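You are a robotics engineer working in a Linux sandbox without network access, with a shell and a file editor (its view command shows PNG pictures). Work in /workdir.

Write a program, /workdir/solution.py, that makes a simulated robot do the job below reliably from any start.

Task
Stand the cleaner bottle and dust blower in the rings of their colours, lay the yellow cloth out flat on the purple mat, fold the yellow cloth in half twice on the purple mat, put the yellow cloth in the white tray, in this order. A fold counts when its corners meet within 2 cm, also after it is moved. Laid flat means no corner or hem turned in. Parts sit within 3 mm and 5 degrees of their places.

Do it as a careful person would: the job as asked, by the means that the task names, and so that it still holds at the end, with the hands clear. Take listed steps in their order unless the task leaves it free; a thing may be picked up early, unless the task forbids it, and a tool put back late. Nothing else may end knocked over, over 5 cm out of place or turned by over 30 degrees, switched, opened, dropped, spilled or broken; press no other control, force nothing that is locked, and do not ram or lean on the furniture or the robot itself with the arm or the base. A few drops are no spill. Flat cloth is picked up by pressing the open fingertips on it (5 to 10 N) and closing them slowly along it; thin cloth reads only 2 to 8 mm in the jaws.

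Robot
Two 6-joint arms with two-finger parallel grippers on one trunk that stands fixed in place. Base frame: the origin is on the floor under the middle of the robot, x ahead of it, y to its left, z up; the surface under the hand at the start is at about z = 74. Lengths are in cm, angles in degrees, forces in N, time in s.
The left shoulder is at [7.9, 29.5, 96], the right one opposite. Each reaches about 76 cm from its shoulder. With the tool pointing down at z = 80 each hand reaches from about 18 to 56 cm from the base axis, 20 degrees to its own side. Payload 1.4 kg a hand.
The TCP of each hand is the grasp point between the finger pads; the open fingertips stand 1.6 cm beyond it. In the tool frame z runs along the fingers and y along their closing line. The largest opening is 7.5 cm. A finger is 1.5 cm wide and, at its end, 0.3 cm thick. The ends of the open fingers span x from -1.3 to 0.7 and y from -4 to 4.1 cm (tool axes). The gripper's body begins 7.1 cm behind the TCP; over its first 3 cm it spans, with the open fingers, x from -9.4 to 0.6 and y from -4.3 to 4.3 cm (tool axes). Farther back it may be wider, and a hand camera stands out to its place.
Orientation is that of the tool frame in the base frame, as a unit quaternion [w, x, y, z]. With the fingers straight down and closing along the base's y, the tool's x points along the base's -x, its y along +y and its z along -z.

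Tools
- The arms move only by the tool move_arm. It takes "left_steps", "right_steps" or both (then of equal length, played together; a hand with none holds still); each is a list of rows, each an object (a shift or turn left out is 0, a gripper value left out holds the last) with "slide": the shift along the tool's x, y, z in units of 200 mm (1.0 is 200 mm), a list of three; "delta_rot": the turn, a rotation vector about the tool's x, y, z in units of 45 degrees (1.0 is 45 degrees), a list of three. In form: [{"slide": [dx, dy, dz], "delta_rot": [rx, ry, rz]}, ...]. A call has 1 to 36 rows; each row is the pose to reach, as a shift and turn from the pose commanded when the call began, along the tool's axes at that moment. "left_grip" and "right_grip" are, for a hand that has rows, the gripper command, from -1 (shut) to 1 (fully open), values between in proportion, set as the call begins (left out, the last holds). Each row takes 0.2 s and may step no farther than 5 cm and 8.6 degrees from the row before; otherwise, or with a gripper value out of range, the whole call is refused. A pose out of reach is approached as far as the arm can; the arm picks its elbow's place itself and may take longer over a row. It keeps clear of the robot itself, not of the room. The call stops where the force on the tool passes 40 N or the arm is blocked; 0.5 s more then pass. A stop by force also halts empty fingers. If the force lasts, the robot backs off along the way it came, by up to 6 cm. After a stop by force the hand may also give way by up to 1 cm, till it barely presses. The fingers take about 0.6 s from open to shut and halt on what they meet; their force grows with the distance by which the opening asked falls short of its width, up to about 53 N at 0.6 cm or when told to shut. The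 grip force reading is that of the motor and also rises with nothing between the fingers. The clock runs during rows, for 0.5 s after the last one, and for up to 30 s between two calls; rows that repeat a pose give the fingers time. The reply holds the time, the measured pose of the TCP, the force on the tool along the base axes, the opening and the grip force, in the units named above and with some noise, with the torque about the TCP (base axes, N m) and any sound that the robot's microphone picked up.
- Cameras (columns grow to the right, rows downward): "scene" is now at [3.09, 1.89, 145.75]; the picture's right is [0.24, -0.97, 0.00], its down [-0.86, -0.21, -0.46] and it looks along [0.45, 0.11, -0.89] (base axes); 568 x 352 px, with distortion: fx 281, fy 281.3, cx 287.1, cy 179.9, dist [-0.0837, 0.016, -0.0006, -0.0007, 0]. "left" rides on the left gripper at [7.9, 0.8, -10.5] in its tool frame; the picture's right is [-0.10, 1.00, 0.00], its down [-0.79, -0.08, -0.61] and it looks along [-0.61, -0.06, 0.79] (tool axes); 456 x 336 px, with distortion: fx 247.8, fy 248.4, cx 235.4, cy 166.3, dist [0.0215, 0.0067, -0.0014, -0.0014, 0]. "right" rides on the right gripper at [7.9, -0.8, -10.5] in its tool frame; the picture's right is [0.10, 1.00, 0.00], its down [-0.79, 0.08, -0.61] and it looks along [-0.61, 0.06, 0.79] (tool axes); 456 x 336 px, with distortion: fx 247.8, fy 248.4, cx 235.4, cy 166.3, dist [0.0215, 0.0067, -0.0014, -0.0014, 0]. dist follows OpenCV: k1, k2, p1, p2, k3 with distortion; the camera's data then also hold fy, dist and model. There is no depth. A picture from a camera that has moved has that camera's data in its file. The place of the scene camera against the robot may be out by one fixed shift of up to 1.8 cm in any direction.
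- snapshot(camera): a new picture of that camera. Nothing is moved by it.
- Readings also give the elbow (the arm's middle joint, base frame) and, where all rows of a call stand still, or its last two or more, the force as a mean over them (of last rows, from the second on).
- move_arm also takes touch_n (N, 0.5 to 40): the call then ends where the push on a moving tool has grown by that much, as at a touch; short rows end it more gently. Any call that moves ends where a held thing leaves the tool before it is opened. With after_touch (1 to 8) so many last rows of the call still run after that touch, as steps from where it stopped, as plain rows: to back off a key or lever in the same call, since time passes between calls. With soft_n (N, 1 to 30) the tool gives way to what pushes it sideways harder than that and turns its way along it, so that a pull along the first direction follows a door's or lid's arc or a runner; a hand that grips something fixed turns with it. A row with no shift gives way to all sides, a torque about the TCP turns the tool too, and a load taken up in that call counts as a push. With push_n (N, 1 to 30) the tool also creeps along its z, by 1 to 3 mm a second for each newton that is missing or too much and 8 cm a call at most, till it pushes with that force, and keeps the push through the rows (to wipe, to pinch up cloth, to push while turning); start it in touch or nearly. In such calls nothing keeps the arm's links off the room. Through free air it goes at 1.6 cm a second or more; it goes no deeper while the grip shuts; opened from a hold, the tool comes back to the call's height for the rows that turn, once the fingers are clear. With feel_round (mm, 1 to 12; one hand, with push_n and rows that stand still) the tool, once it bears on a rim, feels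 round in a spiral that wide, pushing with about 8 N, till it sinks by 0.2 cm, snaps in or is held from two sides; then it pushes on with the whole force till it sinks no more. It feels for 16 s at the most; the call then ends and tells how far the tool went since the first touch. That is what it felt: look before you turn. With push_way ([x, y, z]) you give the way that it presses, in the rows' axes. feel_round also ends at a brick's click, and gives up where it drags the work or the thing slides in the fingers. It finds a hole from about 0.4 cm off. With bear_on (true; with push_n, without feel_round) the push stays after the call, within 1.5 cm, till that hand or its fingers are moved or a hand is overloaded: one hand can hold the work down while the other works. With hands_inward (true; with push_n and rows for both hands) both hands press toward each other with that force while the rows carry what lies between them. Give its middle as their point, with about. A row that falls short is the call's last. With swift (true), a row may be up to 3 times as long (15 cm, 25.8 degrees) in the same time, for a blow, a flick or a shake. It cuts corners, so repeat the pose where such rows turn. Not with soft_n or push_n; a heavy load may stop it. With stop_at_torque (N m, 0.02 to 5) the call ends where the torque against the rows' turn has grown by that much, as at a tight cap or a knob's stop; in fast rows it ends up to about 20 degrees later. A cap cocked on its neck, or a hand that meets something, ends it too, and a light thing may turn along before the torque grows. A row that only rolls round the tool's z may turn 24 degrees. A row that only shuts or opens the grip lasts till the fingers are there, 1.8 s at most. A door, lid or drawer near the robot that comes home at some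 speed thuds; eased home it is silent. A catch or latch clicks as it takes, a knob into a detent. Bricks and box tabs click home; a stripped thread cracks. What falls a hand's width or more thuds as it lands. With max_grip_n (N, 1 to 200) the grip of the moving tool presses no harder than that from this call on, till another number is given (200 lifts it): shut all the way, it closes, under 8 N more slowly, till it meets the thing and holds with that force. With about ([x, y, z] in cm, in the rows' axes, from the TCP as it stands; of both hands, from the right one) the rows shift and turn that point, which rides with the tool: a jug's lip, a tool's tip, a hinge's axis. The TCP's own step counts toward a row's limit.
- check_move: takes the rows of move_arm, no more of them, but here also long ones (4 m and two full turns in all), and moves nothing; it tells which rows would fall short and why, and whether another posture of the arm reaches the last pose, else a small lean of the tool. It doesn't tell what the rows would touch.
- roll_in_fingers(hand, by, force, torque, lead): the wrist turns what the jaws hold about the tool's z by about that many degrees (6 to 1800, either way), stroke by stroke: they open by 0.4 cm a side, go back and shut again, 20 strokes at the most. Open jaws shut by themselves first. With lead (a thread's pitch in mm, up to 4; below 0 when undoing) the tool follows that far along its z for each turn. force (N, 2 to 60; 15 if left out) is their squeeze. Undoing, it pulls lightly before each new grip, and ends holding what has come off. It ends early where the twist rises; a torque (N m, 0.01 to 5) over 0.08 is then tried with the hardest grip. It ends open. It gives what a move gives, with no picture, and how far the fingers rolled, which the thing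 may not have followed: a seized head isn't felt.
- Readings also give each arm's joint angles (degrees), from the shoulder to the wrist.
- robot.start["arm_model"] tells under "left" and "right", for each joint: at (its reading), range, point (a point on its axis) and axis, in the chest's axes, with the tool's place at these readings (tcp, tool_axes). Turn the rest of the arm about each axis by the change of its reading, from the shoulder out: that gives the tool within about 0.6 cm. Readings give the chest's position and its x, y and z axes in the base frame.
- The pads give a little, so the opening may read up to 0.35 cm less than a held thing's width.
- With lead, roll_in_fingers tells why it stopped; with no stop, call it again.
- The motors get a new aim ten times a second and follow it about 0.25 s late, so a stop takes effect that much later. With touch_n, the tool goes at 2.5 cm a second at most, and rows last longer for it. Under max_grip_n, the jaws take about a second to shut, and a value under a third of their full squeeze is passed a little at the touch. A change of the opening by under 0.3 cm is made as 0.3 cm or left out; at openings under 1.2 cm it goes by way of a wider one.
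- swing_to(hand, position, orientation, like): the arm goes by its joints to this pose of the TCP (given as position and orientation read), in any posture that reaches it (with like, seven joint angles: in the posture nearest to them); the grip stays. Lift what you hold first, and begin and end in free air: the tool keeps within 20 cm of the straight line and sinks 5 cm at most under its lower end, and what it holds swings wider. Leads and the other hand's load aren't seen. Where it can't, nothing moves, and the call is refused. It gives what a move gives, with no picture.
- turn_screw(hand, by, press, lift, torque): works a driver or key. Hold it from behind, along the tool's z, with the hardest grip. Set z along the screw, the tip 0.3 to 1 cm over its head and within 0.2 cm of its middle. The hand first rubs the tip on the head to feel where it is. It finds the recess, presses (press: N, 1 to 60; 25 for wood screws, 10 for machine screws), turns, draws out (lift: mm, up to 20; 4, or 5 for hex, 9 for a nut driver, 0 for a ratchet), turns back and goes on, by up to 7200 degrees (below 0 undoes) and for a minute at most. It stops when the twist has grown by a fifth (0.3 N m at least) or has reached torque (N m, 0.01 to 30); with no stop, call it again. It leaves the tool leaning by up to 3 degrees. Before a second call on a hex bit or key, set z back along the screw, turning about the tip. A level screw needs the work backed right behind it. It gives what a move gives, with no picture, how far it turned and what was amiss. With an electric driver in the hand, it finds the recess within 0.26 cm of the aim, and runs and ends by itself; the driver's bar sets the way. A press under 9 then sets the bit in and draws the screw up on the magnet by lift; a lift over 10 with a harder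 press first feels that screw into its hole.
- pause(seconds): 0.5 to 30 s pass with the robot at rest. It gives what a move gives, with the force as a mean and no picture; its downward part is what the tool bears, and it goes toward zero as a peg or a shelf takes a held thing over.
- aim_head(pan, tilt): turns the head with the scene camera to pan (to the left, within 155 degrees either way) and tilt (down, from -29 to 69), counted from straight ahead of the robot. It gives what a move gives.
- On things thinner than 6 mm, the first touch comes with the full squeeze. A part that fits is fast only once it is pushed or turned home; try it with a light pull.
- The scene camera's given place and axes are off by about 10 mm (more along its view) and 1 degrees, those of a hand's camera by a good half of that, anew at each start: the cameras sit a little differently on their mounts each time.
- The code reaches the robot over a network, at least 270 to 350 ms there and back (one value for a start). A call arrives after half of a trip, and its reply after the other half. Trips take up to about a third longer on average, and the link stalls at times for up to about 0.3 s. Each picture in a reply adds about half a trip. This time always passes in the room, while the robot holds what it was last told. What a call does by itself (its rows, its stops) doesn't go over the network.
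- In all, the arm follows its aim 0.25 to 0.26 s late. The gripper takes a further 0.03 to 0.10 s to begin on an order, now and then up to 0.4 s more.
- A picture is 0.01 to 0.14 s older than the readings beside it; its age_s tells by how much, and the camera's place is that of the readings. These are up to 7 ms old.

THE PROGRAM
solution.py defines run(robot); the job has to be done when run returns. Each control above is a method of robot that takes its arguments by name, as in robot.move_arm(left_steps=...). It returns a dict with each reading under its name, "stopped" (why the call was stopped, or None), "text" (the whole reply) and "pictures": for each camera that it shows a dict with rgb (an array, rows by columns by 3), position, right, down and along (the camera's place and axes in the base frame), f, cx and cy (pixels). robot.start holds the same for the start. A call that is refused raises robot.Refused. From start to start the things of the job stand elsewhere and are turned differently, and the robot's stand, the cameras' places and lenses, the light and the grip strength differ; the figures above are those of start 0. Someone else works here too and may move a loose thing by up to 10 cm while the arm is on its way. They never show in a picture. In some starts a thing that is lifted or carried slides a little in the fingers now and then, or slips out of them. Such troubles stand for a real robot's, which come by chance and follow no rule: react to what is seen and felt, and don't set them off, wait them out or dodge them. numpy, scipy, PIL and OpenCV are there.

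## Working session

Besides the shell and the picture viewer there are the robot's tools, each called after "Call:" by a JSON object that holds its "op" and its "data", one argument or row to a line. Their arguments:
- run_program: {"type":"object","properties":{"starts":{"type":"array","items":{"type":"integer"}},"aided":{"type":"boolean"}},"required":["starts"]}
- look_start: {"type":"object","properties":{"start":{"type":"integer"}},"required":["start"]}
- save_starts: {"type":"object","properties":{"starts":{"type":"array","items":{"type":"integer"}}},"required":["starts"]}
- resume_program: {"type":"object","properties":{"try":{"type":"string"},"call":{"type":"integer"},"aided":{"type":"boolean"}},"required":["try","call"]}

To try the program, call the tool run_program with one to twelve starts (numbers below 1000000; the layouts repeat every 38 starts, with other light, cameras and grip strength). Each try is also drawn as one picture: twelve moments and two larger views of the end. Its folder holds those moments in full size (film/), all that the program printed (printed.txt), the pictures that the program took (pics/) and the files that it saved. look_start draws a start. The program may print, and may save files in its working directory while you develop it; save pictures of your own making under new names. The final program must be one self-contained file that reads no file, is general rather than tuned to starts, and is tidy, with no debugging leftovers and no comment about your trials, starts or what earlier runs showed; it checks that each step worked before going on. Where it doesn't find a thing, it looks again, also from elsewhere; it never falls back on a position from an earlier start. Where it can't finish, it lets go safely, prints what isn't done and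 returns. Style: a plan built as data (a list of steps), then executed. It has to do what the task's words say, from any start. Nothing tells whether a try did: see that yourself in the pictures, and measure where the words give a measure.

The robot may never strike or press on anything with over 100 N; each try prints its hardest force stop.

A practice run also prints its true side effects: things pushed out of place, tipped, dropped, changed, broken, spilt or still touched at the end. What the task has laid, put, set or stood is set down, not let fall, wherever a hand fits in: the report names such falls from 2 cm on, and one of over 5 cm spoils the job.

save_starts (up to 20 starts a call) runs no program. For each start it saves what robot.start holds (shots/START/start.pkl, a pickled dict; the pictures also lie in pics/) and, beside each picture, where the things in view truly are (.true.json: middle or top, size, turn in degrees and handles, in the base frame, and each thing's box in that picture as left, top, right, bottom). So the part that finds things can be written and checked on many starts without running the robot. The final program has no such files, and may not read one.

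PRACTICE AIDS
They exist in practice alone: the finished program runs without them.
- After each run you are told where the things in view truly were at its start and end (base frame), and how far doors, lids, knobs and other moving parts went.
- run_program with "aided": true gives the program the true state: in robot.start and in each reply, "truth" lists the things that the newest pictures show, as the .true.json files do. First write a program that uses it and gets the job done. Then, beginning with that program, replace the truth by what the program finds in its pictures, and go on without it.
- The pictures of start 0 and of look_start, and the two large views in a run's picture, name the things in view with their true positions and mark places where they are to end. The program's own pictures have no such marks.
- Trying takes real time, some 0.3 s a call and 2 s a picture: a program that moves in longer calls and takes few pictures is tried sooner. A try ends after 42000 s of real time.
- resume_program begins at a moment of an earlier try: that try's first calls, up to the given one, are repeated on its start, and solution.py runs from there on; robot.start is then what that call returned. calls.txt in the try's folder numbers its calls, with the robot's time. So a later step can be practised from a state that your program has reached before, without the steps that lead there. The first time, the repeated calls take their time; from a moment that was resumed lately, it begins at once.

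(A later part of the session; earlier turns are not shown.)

```bash
cd /workdir && cat src/80_cloth.py src/90_plan.py
```

```text
# ---------------------------------------------------------------- handling the cloth

PINCH = 4.0             # the opening from which the cloth is pinched up
TIP_DEPTH = 3.5         # from a corner to the middle of a pinch that has both fingers on the cloth
GATHER = 4.7            # the opening from which a line across the cloth is pinched up
CLOSING = (3.8, 2.9, 2.0, 1.2, 0.6, 0)      # the openings by which the fingers close on that line
FIRM = 9                # the push that keeps both fingertips from slipping on the cloth
ROUNDS = 14             # how often the cloth is laid down anew at most, till it lies flat
SQUARE = SIDE / 2 * np.array([(-1, -1), (1, -1), (1, 1), (-1, 1)])
NEAR, FAR, LEFT, RIGHT = [3, 0], [2, 1], [2, 3], [0, 1]     # the corners that the left and the right hand take for a hem
BLUNT = 1.3             # how far the outline may stay from a corner of a flat cloth
FLAP = 2.7              # a corner that is turned in by less than this does not fall out by its weight
MARGIN = 8.0            # from a hem to the line by which the cloth is laid down
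EMPTY = 0.08            # the opening under which the jaws hold nothing


class Draper:
    """Pinches up the cloth, carries it over the mat and lets go of it."""

    def __init__(self, worker):
        self.worker = worker
        self.rig, self.survey, self.arms = worker.rig, worker.survey, worker.arms
        self.held = set()

    def survey_bench(self):
        """Looks at the cloth and chooses the line along which it is laid: before the robot, on the mat, clear of the tray."""
        view = self.worker.overview()
        self.worker.locate_tray(view)
        x, y = self.survey.to_mat(np.mean([arm.linkage.base for arm in self.arms.values()], 0))
        tray = self.survey.to_mat(self.worker.tray[0])[1] - TRAY[1] / 2
        middle = min(np.clip(y, -4.5, 2), tray - SIDE / 2 - 2)
        self.origin = np.array([x - 6, middle])
        self.near = -MAT[0] / 2 - self.origin[0]
        self.wall, self.mat_side, self.robot_line, self.tray_side = np.array([-52, -MAT[1] / 2, y, tray]) - middle
        return Sheet(view, self.survey)

    def spot(self, ahead, aside):
        return self.survey.from_mat(self.origin + [ahead, aside])

    def on_bench(self, point):
        return self.survey.to_mat(point) - self.origin

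    def on_mat(self, points):
        """Whether points lie on the mat or, where the tray leaves too little of it free, just beside it."""
        ahead, aside = self.on_bench(points).T
        return ahead.min() > self.near and aside.min() > min(self.mat_side, -SIDE / 2 - 2.4) and aside.max() < self.tray_side - 0.5

    def above(self, point, height, axes):
        """Fingertips at a height over a point."""
        return at(point, self.worker.table + height), axes

    def tips(self, hand, ahead, aside, height, yaw, lean=8, tilt=0):
        """Fingertips over a spot of the bench, tilted its forward way; the yaw counts from there, as far as the wrist turns."""
        spot = self.spot(ahead, aside)
        way = self.arms[hand].bearing_to(spot)
        axes = facing(way + np.clip(wrap(self.survey.mat_yaw + yaw - way), -105, 105), lean)
        return self.above(spot, height, turn(at(heading(self.survey.mat_yaw - 90), 0) * tilt) @ axes)

    def touching(self, point, axes, height):
        """The tool's pose that has the fingertips at a height over a point."""
        return at(point, self.worker.table + height) - TIP * axes[:, 2], axes

    def place_of(self, hand):
        return self.worker.tips(hand)[0][:2]

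    def fingertips(self, hand):
        position, axes = self.arms[hand].pose
        return position + TIP * axes[:, 2]

    def height(self, hand):
        return self.fingertips(hand)[2] - self.worker.table

    def sheet(self, camera="scene", height=0.2):
        return Sheet(self.survey.look(camera), self.survey, height)

    def postures(self, hand, point, ridge, twists=(0, 12, -12, 25, -25)):
        """Ways to pinch at a point, facing along the ridge that is to rise, the best first: merit and the tool's axes."""
        options = []
        for twist in twists:
            for lean in (-20, -8, 0, 8, 16, 24, 31, 38, 44):
                axes = facing(bearing(ridge) + twist, lean)
                margin = self.worker.margin(hand, [self.touching(point, axes, height) for height in (0, 7)])
                options.append((min(margin, 1.5) - 0.03 * abs(wrap(twist, 180)) - 0.01 * abs(lean - 8), axes))
        return sorted(options, key=lambda option: -option[0])

    def pair_postures(self, points, ridges, **wishes):
        """Merit and axes of the best way for both hands to pinch at once."""
        options = [[(merit, axes, self.arms[hand].balls(self.touching(points[hand], axes, 0)))
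                    for merit, axes in self.postures(hand, points[hand], ridges[hand], **wishes)[:14]] for hand in HANDS]
        pairs = [((a[0], b[0], min(room_between(a[2], b[2]) - ARMS_APART - 2, 1.5)), a[1], b[1]) for a in options[0] for b in options[1]]
        merits, *axes = max(pairs, key=lambda pair: 2 * min(pair[0]) + sum(pair[0]))
        return min(merits), dict(zip(HANDS, axes))

    def hover(self, points, axes, height=6.0, opening=PINCH):
        """Brings the fingers over their points, the nearer one first unless the other hand is in its way."""
        goals = {hand: self.touching(point, axes[hand], height) for hand, point in points.items()}
        for hand in sorted(goals, key=lambda hand: (self.worker.margin(hand, [goals[hand]]) < 0, goals[hand][0][0])):
            if not self.worker.travel(hand, goals[hand], opening=opening, hold=1, max_grip_n=200):
                raise Setback("the hands do not get at the yellow cloth")

    def bear_down(self, hands, force, shifts=None, step=0.8, **options):
        """Keeps the fingertips pressed on the table, at rest or while they slide."""
        down = unit(np.mean([self.arms[hand].told[1].T @ -UP for hand in hands], 0))
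        self.rig.move({hand: shifted(self.arms[hand].goal, at(shifts[hand], 0) if shifts else 0) for hand in hands},
                      step=step, push_n=force, push_way=down.tolist(), **options)

    def settle(self, hands, force):
        """Lowers the fingertips till they bear on what is under them."""
        for _ in range(4):
            before = {hand: self.height(hand) for hand in hands}
            self.bear_down(hands, force, hold=3)
            if all(before[hand] - self.height(hand) < 0.3 for hand in hands):
                return

    def press(self, points, axes, force, stack=0.0):
        """Sets the fingertips down on the cloth."""
        for height, step in ((2.4, 2), (0.7, 0.8)):
            self.rig.move({hand: self.touching(points[hand], axes[hand], stack + height) for hand in points}, step=step, exact=True)
        self.settle(points, force)

    def slide(self, shifts, force=4, step=0.8):
        """Slides the pressed fingertips, and the top layer of the cloth with them; friction makes the arms trail their command."""
        goals = {hand: self.fingertips(hand)[:2] + shift for hand, shift in shifts.items()}
        ways, ahead = {hand: unit(shift) for hand, shift in shifts.items()}, {hand: -length(shift) for hand, shift in shifts.items()}
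        for share in (1, 0.6, 0.6, 0.6, 0.6, 0.6, 0.6, 0.6):
            rests = {hand: (goal - self.fingertips(hand)[:2]) @ ways[hand] for hand, goal in goals.items()}
            rests = {hand: max(share * rest, 0.3) for hand, rest in rests.items() if rest > 0.15 and ahead[hand] < 2.5}
            if not rests:
                break
            self.bear_down(rests, force, {hand: rest * ways[hand] for hand, rest in rests.items()}, step, hold=1)
            ahead.update({hand: ahead[hand] + rest for hand, rest in rests.items()})
        self.bear_down(ways, force, {hand: -0.6 * max(ahead[hand], 0) * way for hand, way in ways.items()})

    def gather(self, hands, openings, force=FIRM):
        """Closes the pressed fingertips along the cloth, from one opening to the next."""
        for opening in openings:
            self.bear_down(hands, force, hold=1 if opening else 5, opening=opening)

    def pinch(self, points, axes, openings=(0,), force=7):
        """Presses the open fingertips on the cloth and closes them along it; where that leaves them empty, once more."""
        for push in (force, FIRM):
            self.press(points, axes, push)
            self.gather(points, openings, push)
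            self.held.update(points)
            if not self.worker.sweep({hand: [self.above(self.place_of(hand), 1.8, axes[hand])] for hand in points}, step=1):
                self.rig.grip(points, 0)
            points = {hand: points[hand] for hand in points if self.arms[hand].gap < EMPTY}
            if not points:
                return
            self.held.difference_update(points)
            self.rig.grip(points, PINCH + 1)
        raise Setback("the fingers came up empty")

    def pinch_line(self, points, axes):
        """Pinches up a line across the flat cloth with both hands, slowly, so that one even ridge rises."""
        self.hover(points, axes, 4, GATHER)
        self.pinch(points, axes, CLOSING, FIRM)

    def carry(self, ways, **options):
        if not self.worker.sweep(ways, **options) or any(self.arms[hand].gap < EMPTY for hand in self.held):
            raise Setback("the yellow cloth did not come along")

    def rise(self, hands, height=8.0):
        self.held.difference_update(hands)
        self.worker.sweep({hand: [shifted(self.worker.tips(hand), up * UP) for up in (1.5, height)] for hand in hands})

    def lower(self, hands, height):
        self.worker.sweep({hand: [self.above(self.place_of(hand), height, self.worker.tips(hand)[1])] for hand in hands},
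                          step=0.6, exact=True)

    def release(self, *hands):
        """Lets go just over the table, so that no fold is pressed into the cloth."""
        self.lower(hands, 1.2)
        self.rig.grip(hands, PINCH)
        self.rise(hands)

    def put_down(self):
        """Lays down whatever the hands still hold, and gets them clear of it."""
        holding = [hand for hand in HANDS if hand in self.held and self.arms[hand].gap >= EMPTY]
        for hand in HANDS:
            if hand not in holding and not self.worker.is_parked(hand):
                self.rig.grip([hand], PINCH)
                self.rise([hand], max(2, 10 - self.height(hand)))
                self.worker.park(hand)
        if holding:
            middle = self.on_bench(np.mean([self.place_of(hand) for hand in holding], 0))
            shift = self.spot(*np.clip(middle, (32, self.wall + 28), (52, self.tray_side - 18))) - self.spot(*middle)
            self.worker.sweep({hand: [self.above(self.place_of(hand) + shift, height, self.worker.tips(hand)[1])
                                      for height in (max(self.height(hand), 7), 2)] for hand in holding})
            self.release(*holding)
        self.held.clear()


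class Spreader(Draper):
    """Lays the cloth out flat. A fold that is pressed stays in it, so corners are left to hang and to trail."""

    def middle(self):
        return self.on_bench((self.place_of("left") + self.place_of("right")) / 2)

    def apart(self):
        return length(self.place_of("left") - self.place_of("right"))

    def carry_pair(self, stations, yaws, **options):
        """Carries the cloth between both hands; a station gives ahead, aside, height, their distance and their tilt."""
        self.carry({hand: [self.tips(hand, ahead, aside + SIGN[hand] * span / 2, height, yaw, tilt=tilt)
                           for ahead, aside, height, span, tilt in stations] for hand, yaw in zip(HANDS, yaws)}, **options)

    def take(self, hand, point, axes):
        self.hover({hand: point}, {hand: axes})
        self.pinch({hand: point}, {hand: axes})

    def take_heap(self, hand, sheet, attempt):
        """Pinches the heap well inside its outline, if the hand gets there."""
        for point in sheet.inner_points()[attempt % 3::3]:
            merit, axes = self.postures(hand, point, heading(self.arms[hand].bearing_to(point) - 20))[0]
            if merit > 0.5:
                self.take(hand, point, axes)
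                return True
        return False

    def take_tip(self, tip, inward):
        """Pinches a tip of the outline with the right hand, facing out of the cloth, after a look from close by."""
        merit, axes = self.postures("right", tip + TIP_DEPTH * inward, -inward, (0, 12, -12, 25, -25, 40, -40))[0]
        if merit < -0.5:
            raise Setback("no hand gets at the yellow cloth")
        self.hover({"right": tip + TIP_DEPTH * inward}, {"right": axes}, 5)
        self.pinch({"right": self.sheet("right").tip_near(tip, -inward) + TIP_DEPTH * inward}, {"right": axes})

    def fetch(self):
        """Lifts the cloth with the left hand and lays it where the right one gets at it."""
        here = self.on_bench(self.place_of("left"))
        self.carry({"left": [self.tips("left", *here, 20, -20), self.tips("left", 34, min(here[1], 12), 46, -30),
                             self.tips("left", 34, 6, 30, -30), self.tips("left", 36, -10, 3, -40)]})
        self.release("left")

    def trail(self):
        """Lets the cloth hang from the right hand and trails it over the bench; a corner ends farthest from the hand."""
        start = np.array([38.0, min(self.tray_side - 11, 17)])
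        yaw = -math.degrees(math.asin(min((start[1] - self.wall - 14) / 52, 1)))
        start[0] -= 14 * heading(yaw)[0]
        here = self.on_bench(self.place_of("right"))
        self.carry({"right": [shifted(self.worker.tips("right"), 9 * UP), self.tips("right", *(here + start) / 2, 36, 0, 25),
                              self.tips("right", *start, 51, yaw, 35)]}, step=2.8, hold=4)
        self.carry({"right": [self.tips("right", *(start + far * heading(yaw)), height, yaw, lean)
                              for far, height, lean in ((7, 45, 35), (41, 8, 15), (52, 2.5, 8))]})

    def change_ends(self, sheet):
        """Lets go of the trailed cloth and pinches its farthest tip instead."""
        tip, inward, _ = sheet.corner(length(sheet.points - self.place_of("right")).argmax())
        self.release("right")
        self.take_tip(tip, inward)

    def take_shoulder(self, failed):
        """Trails the cloth till it is as long as its diagonal, so that a corner is held, and pinches it with the left hand too."""
        for _ in range(5):
            self.trail()
            sheet = self.sheet()
            if length(sheet.points - self.place_of("right")).max() > DIAGONAL - 9:
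                taken = self.take_second(self.shoulders(sheet), failed)
                if taken:
                    return failed + taken
            self.change_ends(sheet)
            failed = []
        raise Setback("no corner of the yellow cloth is to be found")

    def shoulders(self, sheet):
        """Places for the left hand where the trailed cloth is widest, about a hem's length from the right one, with their merit."""
        held, found = self.place_of("right"), []
        distances = length(sheet.points - held)
        for side in (1, -1):
            way = side * left_of(unit(sheet.points[distances.argmax()] - held))
            shoulder = sheet.points[np.where((distances > 25) & (distances < SIDE), sheet.points @ way, -np.inf).argmax()]
            found.append((min((shoulder - held) @ way, 10), shoulder - 2.4 * way + 1.5 * unit(held - shoulder)))
        return found

    def next_corners(self, sheet):
        """Places for the left hand at a corner that lies at the near end of a hem from the right one, with their merit."""
        held, found = self.place_of("right"), []
        for index in sheet.tips():
            tip, _, angle = sheet.corner(index)
            if 27 < length(tip - held) < SIDE + 1 and angle < 120 and self.on_bench(tip)[0] < self.on_bench(held)[0] - 18:
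                found.append((-self.on_bench(tip)[1] / 5, sheet.side_grip(index, held, -1, 5.5)[0]))
        return found

    def take_second(self, places, failed=()):
        """Pinches the best of some places with the left hand, facing the right one, but none where that has failed; gives the place."""
        options = [(worth, point, *self.postures("left", point, self.place_of("right") - point)[0]) for worth, point in places
                   if all(length(point - known) > 5 for known in failed)]
        options = [(worth + 3 * merit, point, axes) for worth, point, merit, axes in options if merit > -0.5]
        if options:
            _, point, axes = max(options, key=lambda option: option[0])
            self.take("left", point, axes)
            return [point]
        return []

    def lay_roughly(self):
        """Hangs the cloth up between both hands and lays it down away from the robot; the left hand lets go."""
        span, yaws = self.apart() + 0.5, (-80, -60)
        near, aside = max(self.near + 2, 25), min(self.tray_side - 12 - span / 2, 0)
        pivot, shares = self.place_of("right"), np.array([0.33, 0.67, 1])
        ways = self.survey.mat_yaw + 110 + (1 - shares) * wrap(bearing(self.place_of("left") - pivot) - self.survey.mat_yaw - 110)
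        self.carry({hand: [self.above(pivot + reach * heading(way), 12 * share, self.worker.tips(hand)[1]) for way, share in zip(ways, shares)]
                    for hand, reach in zip(HANDS, (span - 1, 0))})
        self.carry_pair([(near + 3, aside, 39, span - 0.5, 0), (near, aside, 37, span, 0)], yaws, hold=4)
        self.carry_pair([(near + 1, aside, 33, span, 0), (near + 27, aside, 7, span, 15), (61, aside, 2, span - 0.3, 20)], yaws)
        self.release("left")
        self.worker.park("left")

    def open_out(self, sheet, attempt):
        """Gets a corner of the heap into the right hand and lays the cloth down by that and a second place, till a hem lies clean."""
        if not self.take_heap("right", sheet, attempt):
            if not self.take_heap("left", sheet, attempt):
                raise Setback("no hand gets at the yellow cloth")
            return self.fetch()
        places, failed = [], []
        for _ in range(5):
            if not self.take_second(places):
                failed = self.take_shoulder(failed)
            self.lay_roughly()
            sheet = self.sheet()
            if any(flaw < 1.5 and way < 0 for flaw, way, _ in self.hems_of(sheet)):
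                break
            places = self.next_corners(sheet)
        self.release("right")

    def hems_of(self, sheet):
        """Stretches of the outline that may be the near or the far hem, the cleanest first: flaw, the way out across it, its ends."""
        tips, found = sheet.tips(), []
        for ends in itertools.permutations(tips, 2):
            chord = np.diff(self.on_bench(sheet.points[list(ends)]), axis=0)[0]
            if 26 < length(chord) < SIDE + 2 and abs(unit(chord)[1]) > 0.7 and sheet.bulge(*ends) < 6:
                angles = sum(max(abs(sheet.corner(index)[2] - 95) - 15, 0) for index in ends)
                found.append((max(SIDE - 2 - length(chord), 0) + max(sheet.bulge(*ends) - 1.6, 0) + angles / 10, np.sign(chord[1]), ends))
        return sorted(found)

    def lay(self, way, margin, flip):
        """Hangs the cloth up by a line near a hem and lays it down that way, away from the robot or toward it.

        The hands go back as the margin lands, so that its hem trails too; this leaves a pleat behind it."""
        span, leaf, drag, yaws = min(self.apart() + 2, SIDE - 2.5), SIDE - margin, margin + 3, (-90, 90)
        free = max(self.near + 19.5, 44.8) - way * SIDE / 2
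        end, tilt = free + way * (leaf - 0.55 * drag), 33 * way
        back = end - 0.58 * margin * way
        lifted = [(*(self.middle() - [6 * way * (-1) ** flip, 0]), 12, self.apart(), 0)]
        self.carry_pair(lifted + [(free + 4.5 * way, 0, leaf + 3, span, 0), (free - 4.5 * way, 0, leaf + 2, span, 0)], yaws, hold=3)
        self.carry_pair([(free - 3.5 * way, 0, leaf - 1.5, span, 0), (free + way * (leaf - drag - 2.5), 0, drag + 1, span, tilt),
                         (end, 0, drag, span, tilt)], yaws, step=1.8)
        self.carry_pair([(end, 0, margin - 0.5, span, tilt), (back, 0, margin - 4.5, span, tilt), (back, 0, 2.2, span, tilt)], yaws, step=1.2)
        self.rig.grip(HANDS, 3)
        self.worker.sweep({hand: [shifted(self.worker.tips(hand), at(-2 * way * heading(self.survey.mat_yaw), 2.5))] for hand in HANDS})
        self.rise(HANDS)

    def lay_by_hem(self, sheet, lays):
        """Lays the cloth down anew by the cleanest hem that the hands get at, and draws that hem to its place.

        A small flap that could not be stroked out lies underneath, so then the cloth is turned over."""
        options = []
        for flaw, way, ends in self.hems_of(sheet)[:4]:
            grips = [sheet.side_grip(index, sheet.points[far], side, MARGIN) for index, far, side in zip(ends, ends[::-1], (-1, 1))]
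            points = {hand: point for hand, (point, _) in zip(HANDS, grips[::-int(way)])}
            merit, axes = self.pair_postures(points, {hand: points[other(hand)] - points[hand] for hand in HANDS}, twists=(0, 12, -12))
            if merit > 0 and flaw < 6:
                options.append((flaw + 0.2 * way + 0.5 * lays.count(way), way, np.mean([margin for _, margin in grips]), points, axes))
        if not options:
            return False
        _, way, margin, points, axes = min(options, key=lambda option: option[0])
        flip = bool(lays) and sheet.share > 0.9 and BLUNT < Quad(sheet, self.survey.mat_yaw).blunt.max() < FLAP
        way *= (-1) ** flip
        lays.append(way)
        self.pinch_line(points, axes)
        self.lay(way, margin, flip)
        self.stretch(Quad(self.survey_bench(), self.survey.mat_yaw), FAR if way > 0 else NEAR)
        return True

    def square_for(self, tips, pair):
        """The corners of the flat cloth in a good place, as near as can be to most of these tips; a near or far pair hardly counts."""
        model, trust = SQUARE @ [1, 1j], np.array([0.01 if k in pair and pair in (NEAR, FAR) else 1 for k in range(4)])
        tips, weights = self.on_bench(tips) @ [1, 1j], trust
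        for _ in range(12):
            middle, centre = np.average([tips, model], 1, weights)
            spin = np.exp(1j * np.clip(np.angle(weights @ ((tips - middle) * np.conj(model - centre))), -0.13, 0.13))
            square = middle + (model - centre) * spin
            weights = trust / np.maximum(np.abs(square - tips), 0.4)
        square = np.c_[square.real, square.imag]
        square += np.minimum([66, min(self.tray_side - 1.5, SIDE / 2 + 4)] - square.max(0), 0)
        square += np.maximum([max(self.near + 1.2, 24), max(self.mat_side + 1, -SIDE / 2 - 4)] - square.min(0), 0)
        return np.array([self.spot(*corner) for corner in square])

    def stretch(self, quad, pair):
        """Presses on two corners and draws them taut and then to where they belong, which pulls the pleats out."""
        square = self.square_for(quad.tips, pair)
        outward = unit(square - square.mean(0))[pair]
        beyond = np.maximum(((quad.tips - quad.corners)[pair] * outward).sum(1, keepdims=True), 0)
        points, shifts = quad.tips[pair] - (1.85 + np.minimum(beyond, 0.8)) * outward, (square - quad.tips)[pair] + 0.5 * outward
        ends = dict(zip(HANDS, points + shifts))
        merit, axes = self.pair_postures(ends, {hand: end - self.arms[hand].linkage.base for hand, end in ends.items()},
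                                         twists=(0, 25, -25, 50, -50))
        if merit < 0:
            return False
        self.hover(dict(zip(HANDS, points)), axes, 5, 0)
        self.press(dict(zip(HANDS, points)), axes, 4, 0.3)
        along = unit(points[0] - points[1])
        taut = np.outer(shifts @ along, along)
        for part in (taut, shifts - taut):
            self.slide(dict(zip(HANDS, part)))
        self.rise(HANDS, 6)
        return True

    def smooth(self, quad, k):
        """Pins the cloth with one fingertip and strokes a corner out with the other by opening the hand."""
        hand, corner, out = HANDS[k < 2], quad.corners[k], -unit(quad.hems(k).sum(0))
        merit, axes = self.postures(hand, corner - 3 * out, left_of(out), (0, 15, -15, 30, -30, 180, 165, -165, 150, -150))[0]
        if merit < 0:
            return False
        way = unit(axes[:2, 1]) * np.sign(axes[:2, 1] @ out)
        axes = turn(at(left_of(way), 0) * -2) @ axes
        start = corner - 6.8 * way - 0.7 * np.clip(-8 * axes[2, 0], -1, 1) * axes[:2, 0]
        self.hover({hand: start}, {hand: axes}, 4, 0)
        self.press({hand: start}, {hand: axes}, 5)
        for opening in (2.5, 5, JAWS):
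            self.bear_down([hand], 5, {hand: start + opening / 2 * way - self.fingertips(hand)[:2]}, 0.7, hold=1, opening=opening)
        self.rise([hand], 5)
        return True

    def remedies(self, quad, lays):
        """What may be done about the flaws of a cloth that lies open, each with how much it promises."""
        short = SIDE - length(np.roll(quad.tips, -1, 0) - quad.tips)
        if short.max() > 15 or quad.blunt.max() > 4:
            return []
        found = [(2 * blunt, self.smooth, k) for k, blunt in enumerate(quad.blunt) if BLUNT < blunt and (blunt < FLAP or lays > 2)]
        for pair in (NEAR, FAR, LEFT, RIGHT):
            square = self.square_for(quad.tips, pair)
            needs = (square - quad.tips)[pair]
            gain = (needs * unit(square - square.mean(0))[pair]).sum() + 0.5 * length(needs).sum()
            gain += SIDE - length(np.subtract(*quad.tips[pair]))
            if gain > 2 and quad.blunt[pair].max() < FLAP and (pair in (NEAR, FAR) or min(short[0], short[2]) < 5):
                found.append((gain - 2, self.stretch, pair))
        return found

    def mend(self, sheet, lays, tried):
        """Tries the best remedy; one that has been tried is tried again only if the cloth has since come to lie more open."""
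        quad = Quad(sheet, self.survey.mat_yaw)
        for _, act, place in sorted(self.remedies(quad, lays), key=lambda remedy: -remedy[0]):
            if sheet.share > tried.get((act, str(place)), 0) + 0.04:
                tried[act, str(place)] = sheet.share
                if act(quad, place):
                    return True
        return False

    def is_flat(self, sheet):
        """Whether the cloth lies flat on the mat, where it can be folded."""
        quad = Quad(sheet, self.survey.mat_yaw)
        ahead, aside = self.on_bench(quad.middle)
        return (quad.measures(SIDE, SIDE, 1.1) and quad.ragged < 1.0 and quad.blunt.max() < BLUNT and self.on_mat(quad.corners) and
                40 < ahead < 51 and abs(aside) < 4.5 and abs(wrap(bearing(quad.ahead) - self.survey.mat_yaw)) < 12)

    def spread(self):
        heaps, lays, tried = 0, [], {}
        for _ in range(ROUNDS):
            try:
                sheet = self.survey_bench()
                if self.is_flat(sheet):
                    return
                if lays and sheet.share > 0.6 and self.mend(sheet, len(lays), tried):
                    continue
                tried = {}
                if not (sheet.share > 0.6 and self.lay_by_hem(sheet, lays)):
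                    heaps, lays = heaps + 1, []
                    self.open_out(sheet, heaps - 1)
            except Setback:
                self.put_down()
        raise Trouble("the yellow cloth does not lie flat")


# ---------------------------------------------------------------- the plan

# What is to be done, by whom and how, and how many steps to go back after a setback.
Step = collections.namedtuple("Step", "words hand act arguments back")
PLAN = [Step("stand the cleaner bottle in the blue ring", Stander, Stander.stand, (BOTTLE,), 0),
        Step("stand the dust blower in the red ring", Stander, Stander.stand, (BLOWER,), 0),
        Step("lay the yellow cloth flat on the mat", Spreader, Spreader.spread, (), 0),
        Step("fold the yellow cloth in half", Folder, Folder.fold_once, (), 1),
        Step("fold the yellow cloth in half again", Folder, Folder.fold_twice, (), 2),
        Step("put the yellow cloth in the tray", Folder, Folder.draw_into_tray, (), 3)]
SETBACKS = 4


def run(robot):
    worker = Worker(robot)
    crafts = {kind: kind(worker) for kind in (Stander, Spreader, Folder)}
    done, setbacks = 0, 0
    try:
        worker.calibrate()
        while done < len(PLAN):
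            step = PLAN[done]
            try:
                getattr(crafts[step.hand], step.act.__name__)(*step.arguments)
                done += 1
            except Setback as setback:
                crafts[step.hand].put_down()
                setbacks += 1
                if setbacks > SETBACKS:
                    raise Trouble(setback)
                done -= step.back
    except (Trouble, robot.Refused) as trouble:
        print(f"Stopped: {trouble}. Not done: {'; '.join(step.words for step in PLAN[done:])}.")
    worker.park()
```

```bash
cd /workdir && cat src/20_rig.py src/50_sheet.py src/60_job.py
```

```text
# ---------------------------------------------------------------- the robot

# Balls (x, y, z, radius in the tool's frame) that cover a finger, from its inner face on, and the rest of the hand.
FINGER_BALLS = np.array([(0, 0.15, 1, 0.6), (-1, 0.7, -2, 1.4), (-1, 1, -5.5, 1.5), (-4, 1, -5.5, 1.5), (-8, 1, -7, 1.5)])
HAND_BALLS = np.array([(-4.4, 0, -12, 4.6), (-4.4, 0, -17, 4.5), (8, 0, -11, 2.4)])
LIMB_RADII = (7.0, 5.5, 4.5)


def hand_balls(opening=JAWS):
    finger = FINGER_BALLS + [0, opening / 2, 0, 0]
    return np.vstack([finger, finger * [1, -1, 1, 1], HAND_BALLS])


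def room_between(a, b):
    """The least distance between two sets of balls."""
    return (length(a[:, None, :3] - b[:, :3]) - a[:, 3:] - b[:, 3]).min()


class Arm:
    """One arm: its linkage, its calibration and the pose that it was last told."""

    def __init__(self, hand, start):
        self.hand = hand
        self.linkage = Linkage(start["arm_model"][hand], np.array(start["chest position"], float))
        self.offsets = np.zeros(6)
        self.take(start)
        self.told = self.read
        self.adrift = False

    def take(self, reply):
        w, x, y, z = reply[self.hand + "_orientation"]
        self.read = np.array(reply[self.hand + "_position"], float), Rotation.from_quat([x, y, z, w]).as_matrix()
        self.joints = self.linkage.inverse(*self.read)
        self.gap = reply[self.hand + "_finger_gap"]
        self.force = np.array(reply.get(self.hand + "_mean force", reply[self.hand + "_ft_force"]), float)

    @property
    def pose(self):
        """Where the tool truly is."""
        return self.linkage.forward(self.joints + self.offsets)

    @property
    def goal(self):
        """Where the tool would truly be if it had followed its last command exactly."""
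        return self.linkage.forward(self.linkage.inverse(*self.told) + self.offsets)

    def command_for(self, pose):
        q = self.linkage.inverse(*pose)
        if q[2] <= self.linkage.crook:
            return pose
        return self.linkage.forward(q - self.offsets)

    def slack(self, pose):
        return self.linkage.slack(self.linkage.inverse(*pose) - self.offsets)

    def bearing_to(self, point):
        return bearing(np.asarray(point)[:2] - self.linkage.base)

    def balls(self, pose):
        """Balls that cover the whole arm when its tool has a pose."""
        joints, hand = self.linkage.chain(self.linkage.inverse(*pose))[0], hand_balls(4.5)
        limbs = [np.c_[np.linspace(a, b, 6), np.full(6, radius)] for a, b, radius in zip(joints, joints[1:], LIMB_RADII)]
        return np.vstack(limbs + [np.c_[pose[0] + hand[:, :3] @ pose[1].T, hand[:, 3]]])


def between(a, b, share):
    return a[0] + (b[0] - a[0]) * share, a[1] @ turn(turn_of(a[1].T @ b[1]) * share)


def shifted(pose, shift):
    return pose[0] + shift, pose[1]


def in_steps(starts, legs, step, twist=7.5):
    """Cuts the legs of a way into steps; a leg holds one pose for each hand."""
    rows = []
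    for leg in legs:
        count = max(max(length(b[0] - a[0]) / step, length(turn_of(a[1].T @ b[1])) / twist) for a, b in zip(starts, leg))
        count = max(1, math.ceil(count))
        rows += [[between(a, b, (i + 1) / count) for a, b in zip(starts, leg)] for i in range(count)]
        starts = leg
    return rows


class Rig:
    """The robot, moved by true poses in the base frame."""

    def __init__(self, robot):
        self.robot = robot
        self.arms = {hand: Arm(hand, robot.start) for hand in HANDS}

    def call(self, name, **arguments):
        reply = getattr(self.robot, name)(**arguments)
        if "left_position" in reply:
            for arm in self.arms.values():
                arm.take(reply)
        return reply

    def move(self, ways, step=3.5, hold=0, opening=None, exact=False, **options):
        """Moves the hands through their way points, step cm a row; says whether they got through.

        With exact, the command makes up for how far each hand now rests off its last command."""
        arms = [self.arms[hand] for hand in ways]
        ways = [way if isinstance(way, list) else [way] for way in ways.values()]
        if exact:
            ways = [[shifted(pose, np.clip(arm.goal[0] - arm.pose[0], -1, 1)) for pose in way] for arm, way in zip(arms, ways)]
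        rows = in_steps([arm.goal for arm in arms], zip(*ways), step)
        rows = [[arm.command_for(pose) for arm, pose in zip(arms, row)] for row in rows + rows[-1:] * hold]
        rows = in_steps([arm.told for arm in arms], rows, 4.9, 8.4)
        for first in range(0, len(rows), 36):
            part = rows[first:first + 36]
            arguments = dict(options)
            for arm, poses in zip(arms, zip(*part)):
                position, axes = arm.told
                arguments[arm.hand + "_steps"] = [{"slide": ((p - position) @ axes / 20).round(6).tolist(),
                                                   "delta_rot": (turn_of(axes.T @ a) / 45).round(6).tolist()} for p, a in poses]
                if opening is not None:
                    arguments[arm.hand + "_grip"] = 2 * opening / JAWS - 1
            reply = self.call("move_arm", **arguments)
            yielding = "push_n" in options or "soft_n" in options
            short = bool(reply["stopped"])
            for arm, pose in zip(arms, part[-1]):
                short |= not yielding and (length(arm.read[0] - pose[0]) > 2.5 or length(turn_of(arm.read[1].T @ pose[1])) > 8)
            for arm, pose in zip(arms, part[-1]):
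                arm.told = arm.read if short or yielding or arm.adrift else pose
                arm.adrift = short or yielding
            if short:
                return False
        return True

    def grip(self, hands, opening, **options):
        """Opens or shuts fingers with the hands at rest."""
        for hand in hands:
            options.update({hand + "_steps": [{}], hand + "_grip": 2 * opening / JAWS - 1})
        self.call("move_arm", **options)


# ---------------------------------------------------------------- the cloth in a picture

SIDE = 35.4
DIAGONAL = SIDE * math.sqrt(2)
INSET = 2.1             # from a hem to the middle of a pinch whose ridge crosses it


def own_fingers(view):
    """Mask of what a hand's own fingers and body hide from its camera."""
    mask = np.zeros(view.hue.shape, np.uint8)
    if view.name in HANDS:
        finger = np.array([(x, view.gap / 2 + y, z) for z, xs, ys in ((TIP, (-0.8, 0.7), (0, 0.4)), (-7, (-9.4, 0.7), (0, 2.4)))
                           for x in xs for y in ys])
        body = np.array([(x, y, z) for x in (-9.4, 0.7) for y in (-6.2, 6.2) for z in (-6.8, -9)])
        for part in (finger, finger * [1, -1, 1], body):
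            pixels = view.project(view.hand_pose[0] + part @ view.hand_pose[1].T)
            cv2.fillConvexPoly(mask, cv2.convexHull(np.clip(pixels, -2000, 2000).astype(np.int32)), 1)
    return cv2.dilate(mask, np.ones((13, 13)))


class Sheet:
    """The outline of the cloth on the table, anticlockwise, as one picture shows it."""

    SPACING = 0.25

    def __init__(self, view, survey, height=0.2):
        pixels = np.argwhere(view.colour("yellow"))[:, ::-1]
        x, y = survey.to_mat(view.on_plane(pixels, survey.table)).T
        mask = np.zeros(view.hue.shape, np.uint8)
        mask[pixels[:, 1], pixels[:, 0]] = (np.abs(x) < MAT[0] / 2 + 0.5) & (np.abs(y) < 53)
        patches = outlines(cv2.morphologyEx(mask, cv2.MORPH_OPEN, np.ones((3, 3))), 150)
        if not patches:
            raise Setback("the yellow cloth is not in sight")
        patches.sort(key=lambda outline: -cv2.contourArea(outline.astype(np.float32)))
        patches = [self.traced(view, pixels, survey.table + height) for pixels in patches]
        self.points, self.sure = patches[0][:, :2], patches[0][:, 2] > 0.99
        self.share = cv2.contourArea(self.points.astype(np.float32)) / SIDE ** 2
        self.borders = np.vstack([np.c_[rows[:, :2], -outward(rows[:, :2])][rows[:, 2] > 0.99] for rows in patches])

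    def traced(self, view, pixels, z):
        """Evenly spaced points of an outline, with whether each is a true edge."""
        normals = outward(pixels, 2)
        pixels = steepest(view.smooth @ np.float32([0.5, 0.5, -1]), pixels, -normals, 2)[0]
        sure = view.shows(pixels, 4) & (sample(own_fingers(view), pixels) == 0)
        rows = np.c_[view.on_plane(pixels, z)[:, :2].clip(-150, 150), sure]
        if cv2.contourArea(rows[:, :2].astype(np.float32), True) < 0:
            rows = rows[::-1]
        along = np.cumsum(length(rows[:, :2] - np.roll(rows[:, :2], 1, 0)))
        return np.array([np.interp(np.arange(0, along[-1], self.SPACING), along, column, period=along[-1]) for column in rows.T]).T

    def extreme(self, way):
        """Index of the point that lies farthest along a way."""
        return (self.points @ way).argmax()

    def tip_near(self, place, way):
        """The point that stands out farthest along a way near a place, or that place if none is to be seen."""
        close = (length(self.points - place) < 5) & self.sure
        index = np.where(close, self.points @ way, -np.inf).argmax()
        return self.points[index] if close[np.arange(index - 2, index + 3) % len(close)].all() else place

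    def inner_points(self):
        """Points inside of the outline, the farthest from it first."""
        points, contour = self.points.mean(0) + grid(18, 2), self.points.astype(np.float32)
        depths = np.array([cv2.pointPolygonTest(contour, point.tolist(), True) for point in points])
        return points[np.argsort(-depths)[:(depths > 2).sum()]]

    def side_grip(self, index, other_end, side, least):
        """Where to pinch the side that leaves a hem's end, beyond what is turned in there, and how far that is from the hem."""
        tip, out = self.points[index], unit(self.points[index] - other_end)
        depths, widths = ((self.points[(index + side * np.arange(90)) % len(self.points)] - tip) @ np.c_[side * left_of(out), out]).T
        margins = least + np.array([0, 1.6, 3.2])
        before, width, beyond = (np.interp(margins + step, np.maximum.accumulate(depths), widths) for step in (-2, 0, 2))
        best = np.maximum(beyond - before, 1.2).argmin()
        return tip + margins[best] * side * left_of(out) + (width[best] - INSET) * out, margins[best]

    def hems(self, index, span=4.0):
        """The directions in which the outline leaves one of its points."""
        steps = round(span / self.SPACING)
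        return [unit(self.points[(index + way * steps) % len(self.points)] - self.points[index]) for way in (1, -1)]

    def corner(self, index, span=4.0):
        """A point of the outline, the way into the cloth from it and its inner angle."""
        ahead, back = self.hems(index, span)
        angle = (bearing(back) - bearing(ahead)) % 360
        return self.points[index], heading(bearing(ahead) + angle / 2), angle

    def tips(self):
        """Indices of the points that stand out, the sharpest first."""
        found = []
        for index in sorted({self.extreme(heading(way)) for way in range(0, 360, 15)}, key=lambda k: max(self.corner(k)[2], 60)):
            if self.sure[index] and all(length(self.points[index] - self.points[known]) > 3 for known in found):
                found.append(index)
        return found

    def bulge(self, first, last):
        """How far the outline from one point on to another strays from their chord."""
        points = self.points[np.arange(first, first + (last - first) % len(self.points) + 1) % len(self.points)]
        return np.abs((points - points[0]) @ left_of(unit(points[-1] - points[0]))).max()

    def edge_offset(self, place, inward, reach, span=1.6):
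        """How far inward of a place the edge runs that has the cloth on that side."""
        across, along = ((self.borders[:, :2] - place) @ np.c_[inward, left_of(inward)]).T
        near = (np.abs(across) < reach) & (np.abs(along) < span) & (self.borders[:, 2:4] @ inward > 0.8)
        if near.sum() < 4:
            raise Setback("the yellow cloth is not where it was seen")
        return np.median(across[near])


class Quad:
    """The four straight edges that fit an outline best."""

    def __init__(self, sheet, yaw):
        box = cv2.boxPoints(cv2.minAreaRect(sheet.points.astype(np.float32)))
        yaw += wrap(bearing(box[1] - box[0]) - yaw, 90)
        indices = [sheet.extreme(heading(yaw + way)) for way in (-135, -45, 45, 135)]
        self.tips = tips = sheet.points[indices]
        self.angles = np.array([sheet.corner(index, 3)[2] for index in indices])
        normals, offsets = [], []
        for a, b in zip(tips, np.roll(tips, -1, 0)):
            along, across = ((sheet.points - a) @ np.c_[unit(b - a), left_of(unit(b - a))]).T
            points = np.vstack([a, b, sheet.points[(np.abs(across) < 2.5) & (along > 1) & (along < length(b - a) - 1)]])
            line = cv2.fitLine(points.astype(np.float32), cv2.DIST_L1, 0, 0.01, 0.01).ravel().astype(float)
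            normals.append(left_of(line[:2]) * np.sign(line[:2] @ (b - a)))
            offsets.append(normals[-1] @ line[2:])
        normals, offsets = np.array(normals), np.array(offsets)
        # Anticlockwise from the near right corner; the sides are the right, far, left and near one.
        self.corners = np.array([np.linalg.lstsq(normals[[k - 1, k]], offsets[[k - 1, k]], rcond=None)[0] for k in range(4)])
        self.sides = length(np.roll(self.corners, -1, 0) - self.corners)
        self.middle = self.corners.mean(0)
        self.left = unit(self.corners[2:].sum(0) - self.corners[:2].sum(0))
        self.ahead = -left_of(self.left)
        self.ragged = np.abs((sheet.points @ normals.T - offsets).min(1)).max()
        self.blunt = length(sheet.points - self.corners[:, None]).min(1)

    def hems(self, k):
        return unit(self.corners[[(k + 1) % 4, k - 1]] - self.corners[k])

    def measures(self, depth, width, leeway):
        """Whether its sides are as long as given."""
        return np.abs(self.sides - [depth, width, depth, width]).max() < leeway


def bare_hem(view, z, middle, way, ends):
    """How far the lower hem of a fold stands out at two places along it, or None; the upper hem shows as a dark line."""
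    along, across = np.arange(-14, 14.1, 0.5), np.arange(-3, 8, 0.05)
    pixels = view.project(at(middle + along[:, None, None] * left_of(way) + across[:, None] * way, z))
    light = sample(view.rgb @ np.float32([0.5, 0.5, 0]), pixels) + 1
    yellow = sample(view.colour("yellow"), pixels) > 0.5
    seen = (yellow[:, :120].sum(1) > 10) & ~yellow[:, 0] & view.shows(pixels[:, 40]) & (sample(own_fingers(view), pixels[:, 70]) == 0)
    if seen.sum() < 20:
        raise Setback("the yellow cloth is not where it was seen")
    dips = 1 - light / cv2.morphologyEx(light, cv2.MORPH_CLOSE, np.ones((1, 15)))
    dips = np.array([np.roll(row, -first)[:100] for row, first in zip(dips[seen], yellow[seen].argmax(1))])
    dips[:, :4] = 0
    dips = cv2.GaussianBlur(np.minimum(dips, 0.3), (9, 1), 2)
    lines = grid(3.5, 0.05) + 1
    at_along = lines.mean(1)[:, None] + np.diff(lines) * along[seen] / np.diff(ends)
    scores = dips[np.arange(len(dips)), np.clip(np.round(at_along / 0.05).astype(int), 0, 99)].mean(1)
    return lines[scores.argmax()] - 0.2 if scores.max() > 0.06 else None


# ---------------------------------------------------------------- the job

# Poses for the survey: distance from the arm's base, bearing from the mat's middle, height, turn, lean.
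LOOKS = [(30, 0, 27, 0, 15), (33, -16, 22, 60, 10), (40, 0, 29, 35, 35), (41, 8, 21, 75, 5), (50, 0, 22, 0, 30),
         (41, -8, 21, -75, 5), (40, 0, 29, -35, 35), (33, 16, 22, -60, 10), (26, 0, 21, 0, -8)]

PLATE = np.array([17.5, 42.0, 88.0])            # how far the robot's own plate reaches ahead, aside and up
# How far a way rises over its higher end and swerves to its left; None leaves that to the joints.
DETOURS = [(None, 0), (0, 0), (4, 0), (None, 5), (None, -5), (0, 7), (0, -7), (0, None), (8, 0), (0, 13), (0, -13), (12, 0), (6, 10), (6, -10)]
ARMS_APART = 3.5                                # the robot keeps its arms this far from each other


def box_distance(beyond):
    """Distance from a box, given how far points lie beyond its faces."""
    return length(np.maximum(beyond, 0)) + np.minimum(beyond.max(-1), 0)


class Worker:
    """Moves and looks that every step of the job needs."""

    def __init__(self, robot):
        self.rig = Rig(robot)
        self.arms = self.rig.arms
        self.survey = Survey(self.rig)
        self.poses = {}         # where the bottle and the blower were last seen
        self.tray = None        # its middle and turn

    @property
    def table(self):
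        return self.survey.table

    def parked(self, hand):
        way = self.survey.mat_yaw + (42 if hand == "left" else -12)
        return at(self.arms[hand].linkage.base + 19 * heading(way), self.table + 26), facing(way, 7)

    def is_parked(self, hand):
        return length(self.arms[hand].pose[0] - self.parked(hand)[0]) < 3.5

    def park(self, *hands):
        """Gets hands out of the way; where one has crossed to the other's side, the farther one goes first."""
        hands = sorted(hands or HANDS, key=lambda hand: -self.arms[hand].pose[0][0])
        crossed = any(SIGN[hand] * self.arms[hand].pose[0][1] < -5 for hand in hands)
        for group in [hands] * (not crossed) + [[hand] for hand in hands] * 2:
            ways = {hand: self.route(hand, self.parked(hand)) for hand in group if not self.is_parked(hand)}
            if ways:
                self.rig.move(ways, opening=JAWS)

    def in_tray(self, spot, height=TRAY_FLOOR):
        return at(self.tray[0] + turn([0, 0, self.tray[1]])[:2, :2] @ spot, self.table + height)

    def free_space(self, points, ignore):
        """Distance of each point from all on and round the table that a hand must not hit."""
        height = points[:, 2] - self.table
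        x, y = self.survey.to_mat(points).T
        gaps = [MAT[0] / 2 - x, y + 52,
                box_distance(np.c_[points[:, 0], np.abs(points[:, 1]), points[:, 2]] - PLATE)]
        gaps += [box_distance(np.c_[length(points[:, :2] - arm.linkage.base) - 7, points[:, 2] - 104]) for arm in self.arms.values()]
        if self.tray:
            x, y = ((points[:, :2] - self.tray[0]) @ turn([0, 0, self.tray[1]])[:2, :2]).T
            rim = box_distance(np.abs(np.c_[x, y]) - TRAY / 2)
            walls = np.minimum(np.abs(rim), np.maximum(np.abs(x - 8.6), rim))
            gaps.append(box_distance(np.c_[walls - 0.3, height - TRAY_RIM - 0.8]))
        for thing, (base, frame) in self.poses.items():
            if thing is not ignore:
                local = (points - base) @ frame
                gaps.append(box_distance(np.c_[length(local[:, :2]) - thing.radius, local[:, 2] - thing.height, -local[:, 2]]))
        return np.min(gaps, 0)

    def margin(self, hand, poses, ignore=None, load=None):
        """The least room, in cm, that the hand and the joints have at these poses; a load is a thing and its hold."""
        balls = [hand_balls()]
        if load:
            ignore, (base, frame) = load
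            balls.append([(*(base + frame[:, 2] * level), ignore.radius) for level in np.arange(1.5, ignore.height - 1, 2.5)])
        balls = np.vstack(balls)
        points = np.vstack([position + balls[:, :3] @ axes.T for position, axes in poses])
        may_touch = np.tile(balls[:, 2] > -3, len(poses))
        gaps = np.minimum(self.free_space(points, ignore), points[:, 2] - self.table + 2.5 * may_touch)
        arm, neighbour = self.arms[hand], self.arms[other(hand)]
        beside = neighbour.balls(neighbour.goal)
        return min((gaps - np.tile(balls[:, 3], len(poses))).min(),
                   *(min(arm.slack(pose) / 4, room_between(arm.balls(pose), beside) - ARMS_APART) for pose in poses))

    def route(self, hand, goal, load=None):
        """Way points to a pose: straight if that is clear, else over or round what stands in the way."""
        arm = self.arms[hand]
        start = arm.goal
        joints = [arm.linkage.inverse(*pose) for pose in (start, goal)]
        side = at(unit(left_of(goal[0][:2] - start[0][:2])), 0)
        enough = min(2.5, self.margin(hand, [start, goal], load=load) - 0.1)
        tried = []
        for rise, aside in DETOURS:
            way = []
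            for share in (0.12, 0.3, 0.5, 0.7, 0.88):
                position, axes = arm.linkage.forward(joints[0] + (joints[1] - joints[0]) * share)
                if aside is not None:
                    position = between(start, goal, share)[0] + side * aside * math.sin(math.pi * share) ** 0.5
                if rise is not None:
                    position[2] = max(start[0][2], goal[0][2]) + rise
                way.append((position, axes))
            way.append(goal)
            tried.append((self.margin(hand, [row[0] for row in in_steps([start], zip(way), 3, 20)], load=load), way))
            if tried[-1][0] >= enough:
                return way
        return max(tried, key=lambda entry: entry[0])[1]

    def travel(self, hand, goal, load=None, **options):
        return self.rig.move({hand: self.route(hand, goal, load)}, **options)

    def tips(self, hand):
        """Where the fingertips of a hand were last sent, with the tool's axes."""
        position, axes = self.arms[hand].goal
        return position + TIP * axes[:, 2], axes

    def reaching(self, hand, tips):
        """The tool's pose for given fingertips, pitched outward and turned back as far as the arm's reach and wrist demand."""
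        arm = self.arms[hand]
        hinge = at(heading(arm.bearing_to(tips[0]) - 90), 0)
        tried = []
        for pitch in range(95):
            axes = turn(hinge * pitch) @ tips[1]
            roll = arm.linkage.inverse(tips[0] - TIP * axes[:, 2], axes)[5] - arm.offsets[5]
            axes = axes @ turn(UP * arm.linkage.sign * (np.clip(roll, *(arm.linkage.limits[5] + [7.5, -7.5])) - roll))
            pose = tips[0] - TIP * axes[:, 2], axes
            tried.append((arm.slack(pose), pose))
            if tried[-1][0] > 7:
                break
        return max(tried, key=lambda entry: entry[0])[1]

    def sweep(self, ways, step=2.2, **options):
        """Moves the fingertips of the hands through their way points at an even pace."""
        rows = in_steps([self.tips(hand) for hand in ways], zip(*ways.values()), step, 6)
        ways = {hand: [self.reaching(hand, tips) for tips in way] for hand, way in zip(ways, zip(*rows))}
        return self.rig.move(ways, step=4.5, **options)

    def find_mat(self):
        view = self.survey.view("scene", self.rig.robot.start["pictures"]["scene"])
        for pan in (None, 0, -40, 40):
            if pan is not None:
                self.rig.call("aim_head", pan=pan, tilt=58)
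                view = self.survey.look("scene")
            if self.survey.find_mat(view):
                return
        raise Trouble("the purple mat is not in sight")

    def calibrate(self):
        survey = self.survey
        self.find_mat()
        self.park()
        self.rig.call("aim_head", pan=bearing(survey.from_mat([0, 3])), tilt=60)
        view = survey.look("scene")
        survey.find_mat(view)
        survey.add(view)
        for hand, arm in self.arms.items():
            views = []
            for reach, swing, height, twist, lean in LOOKS:
                way = arm.bearing_to(survey.mat_middle) + swing
                pose = at(arm.linkage.base + reach * heading(way), self.table + height), facing(way + twist, lean)
                if arm.slack(pose) > 2:
                    self.rig.move({hand: pose}, hold=1)
                    views.append(survey.look(hand))
                    survey.add(views[-1])
            survey.add_fingers(views)
            self.park(hand)
        if survey.solve() > 1.5:
            raise Trouble("the cameras do not agree on the mat's place")

    def overview(self):
        """A picture of the bench with both arms out of the way."""
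        self.park()
        return self.survey.look("scene")

    def locate_tray(self, view):
        near = self.tray or (self.survey.from_mat([-14, 36]), self.survey.mat_yaw)
        score, middle, yaw = find_tray(view, self.table, *near)
        if score > 0.09:
            self.tray = middle, yaw
        return score > 0.09
```

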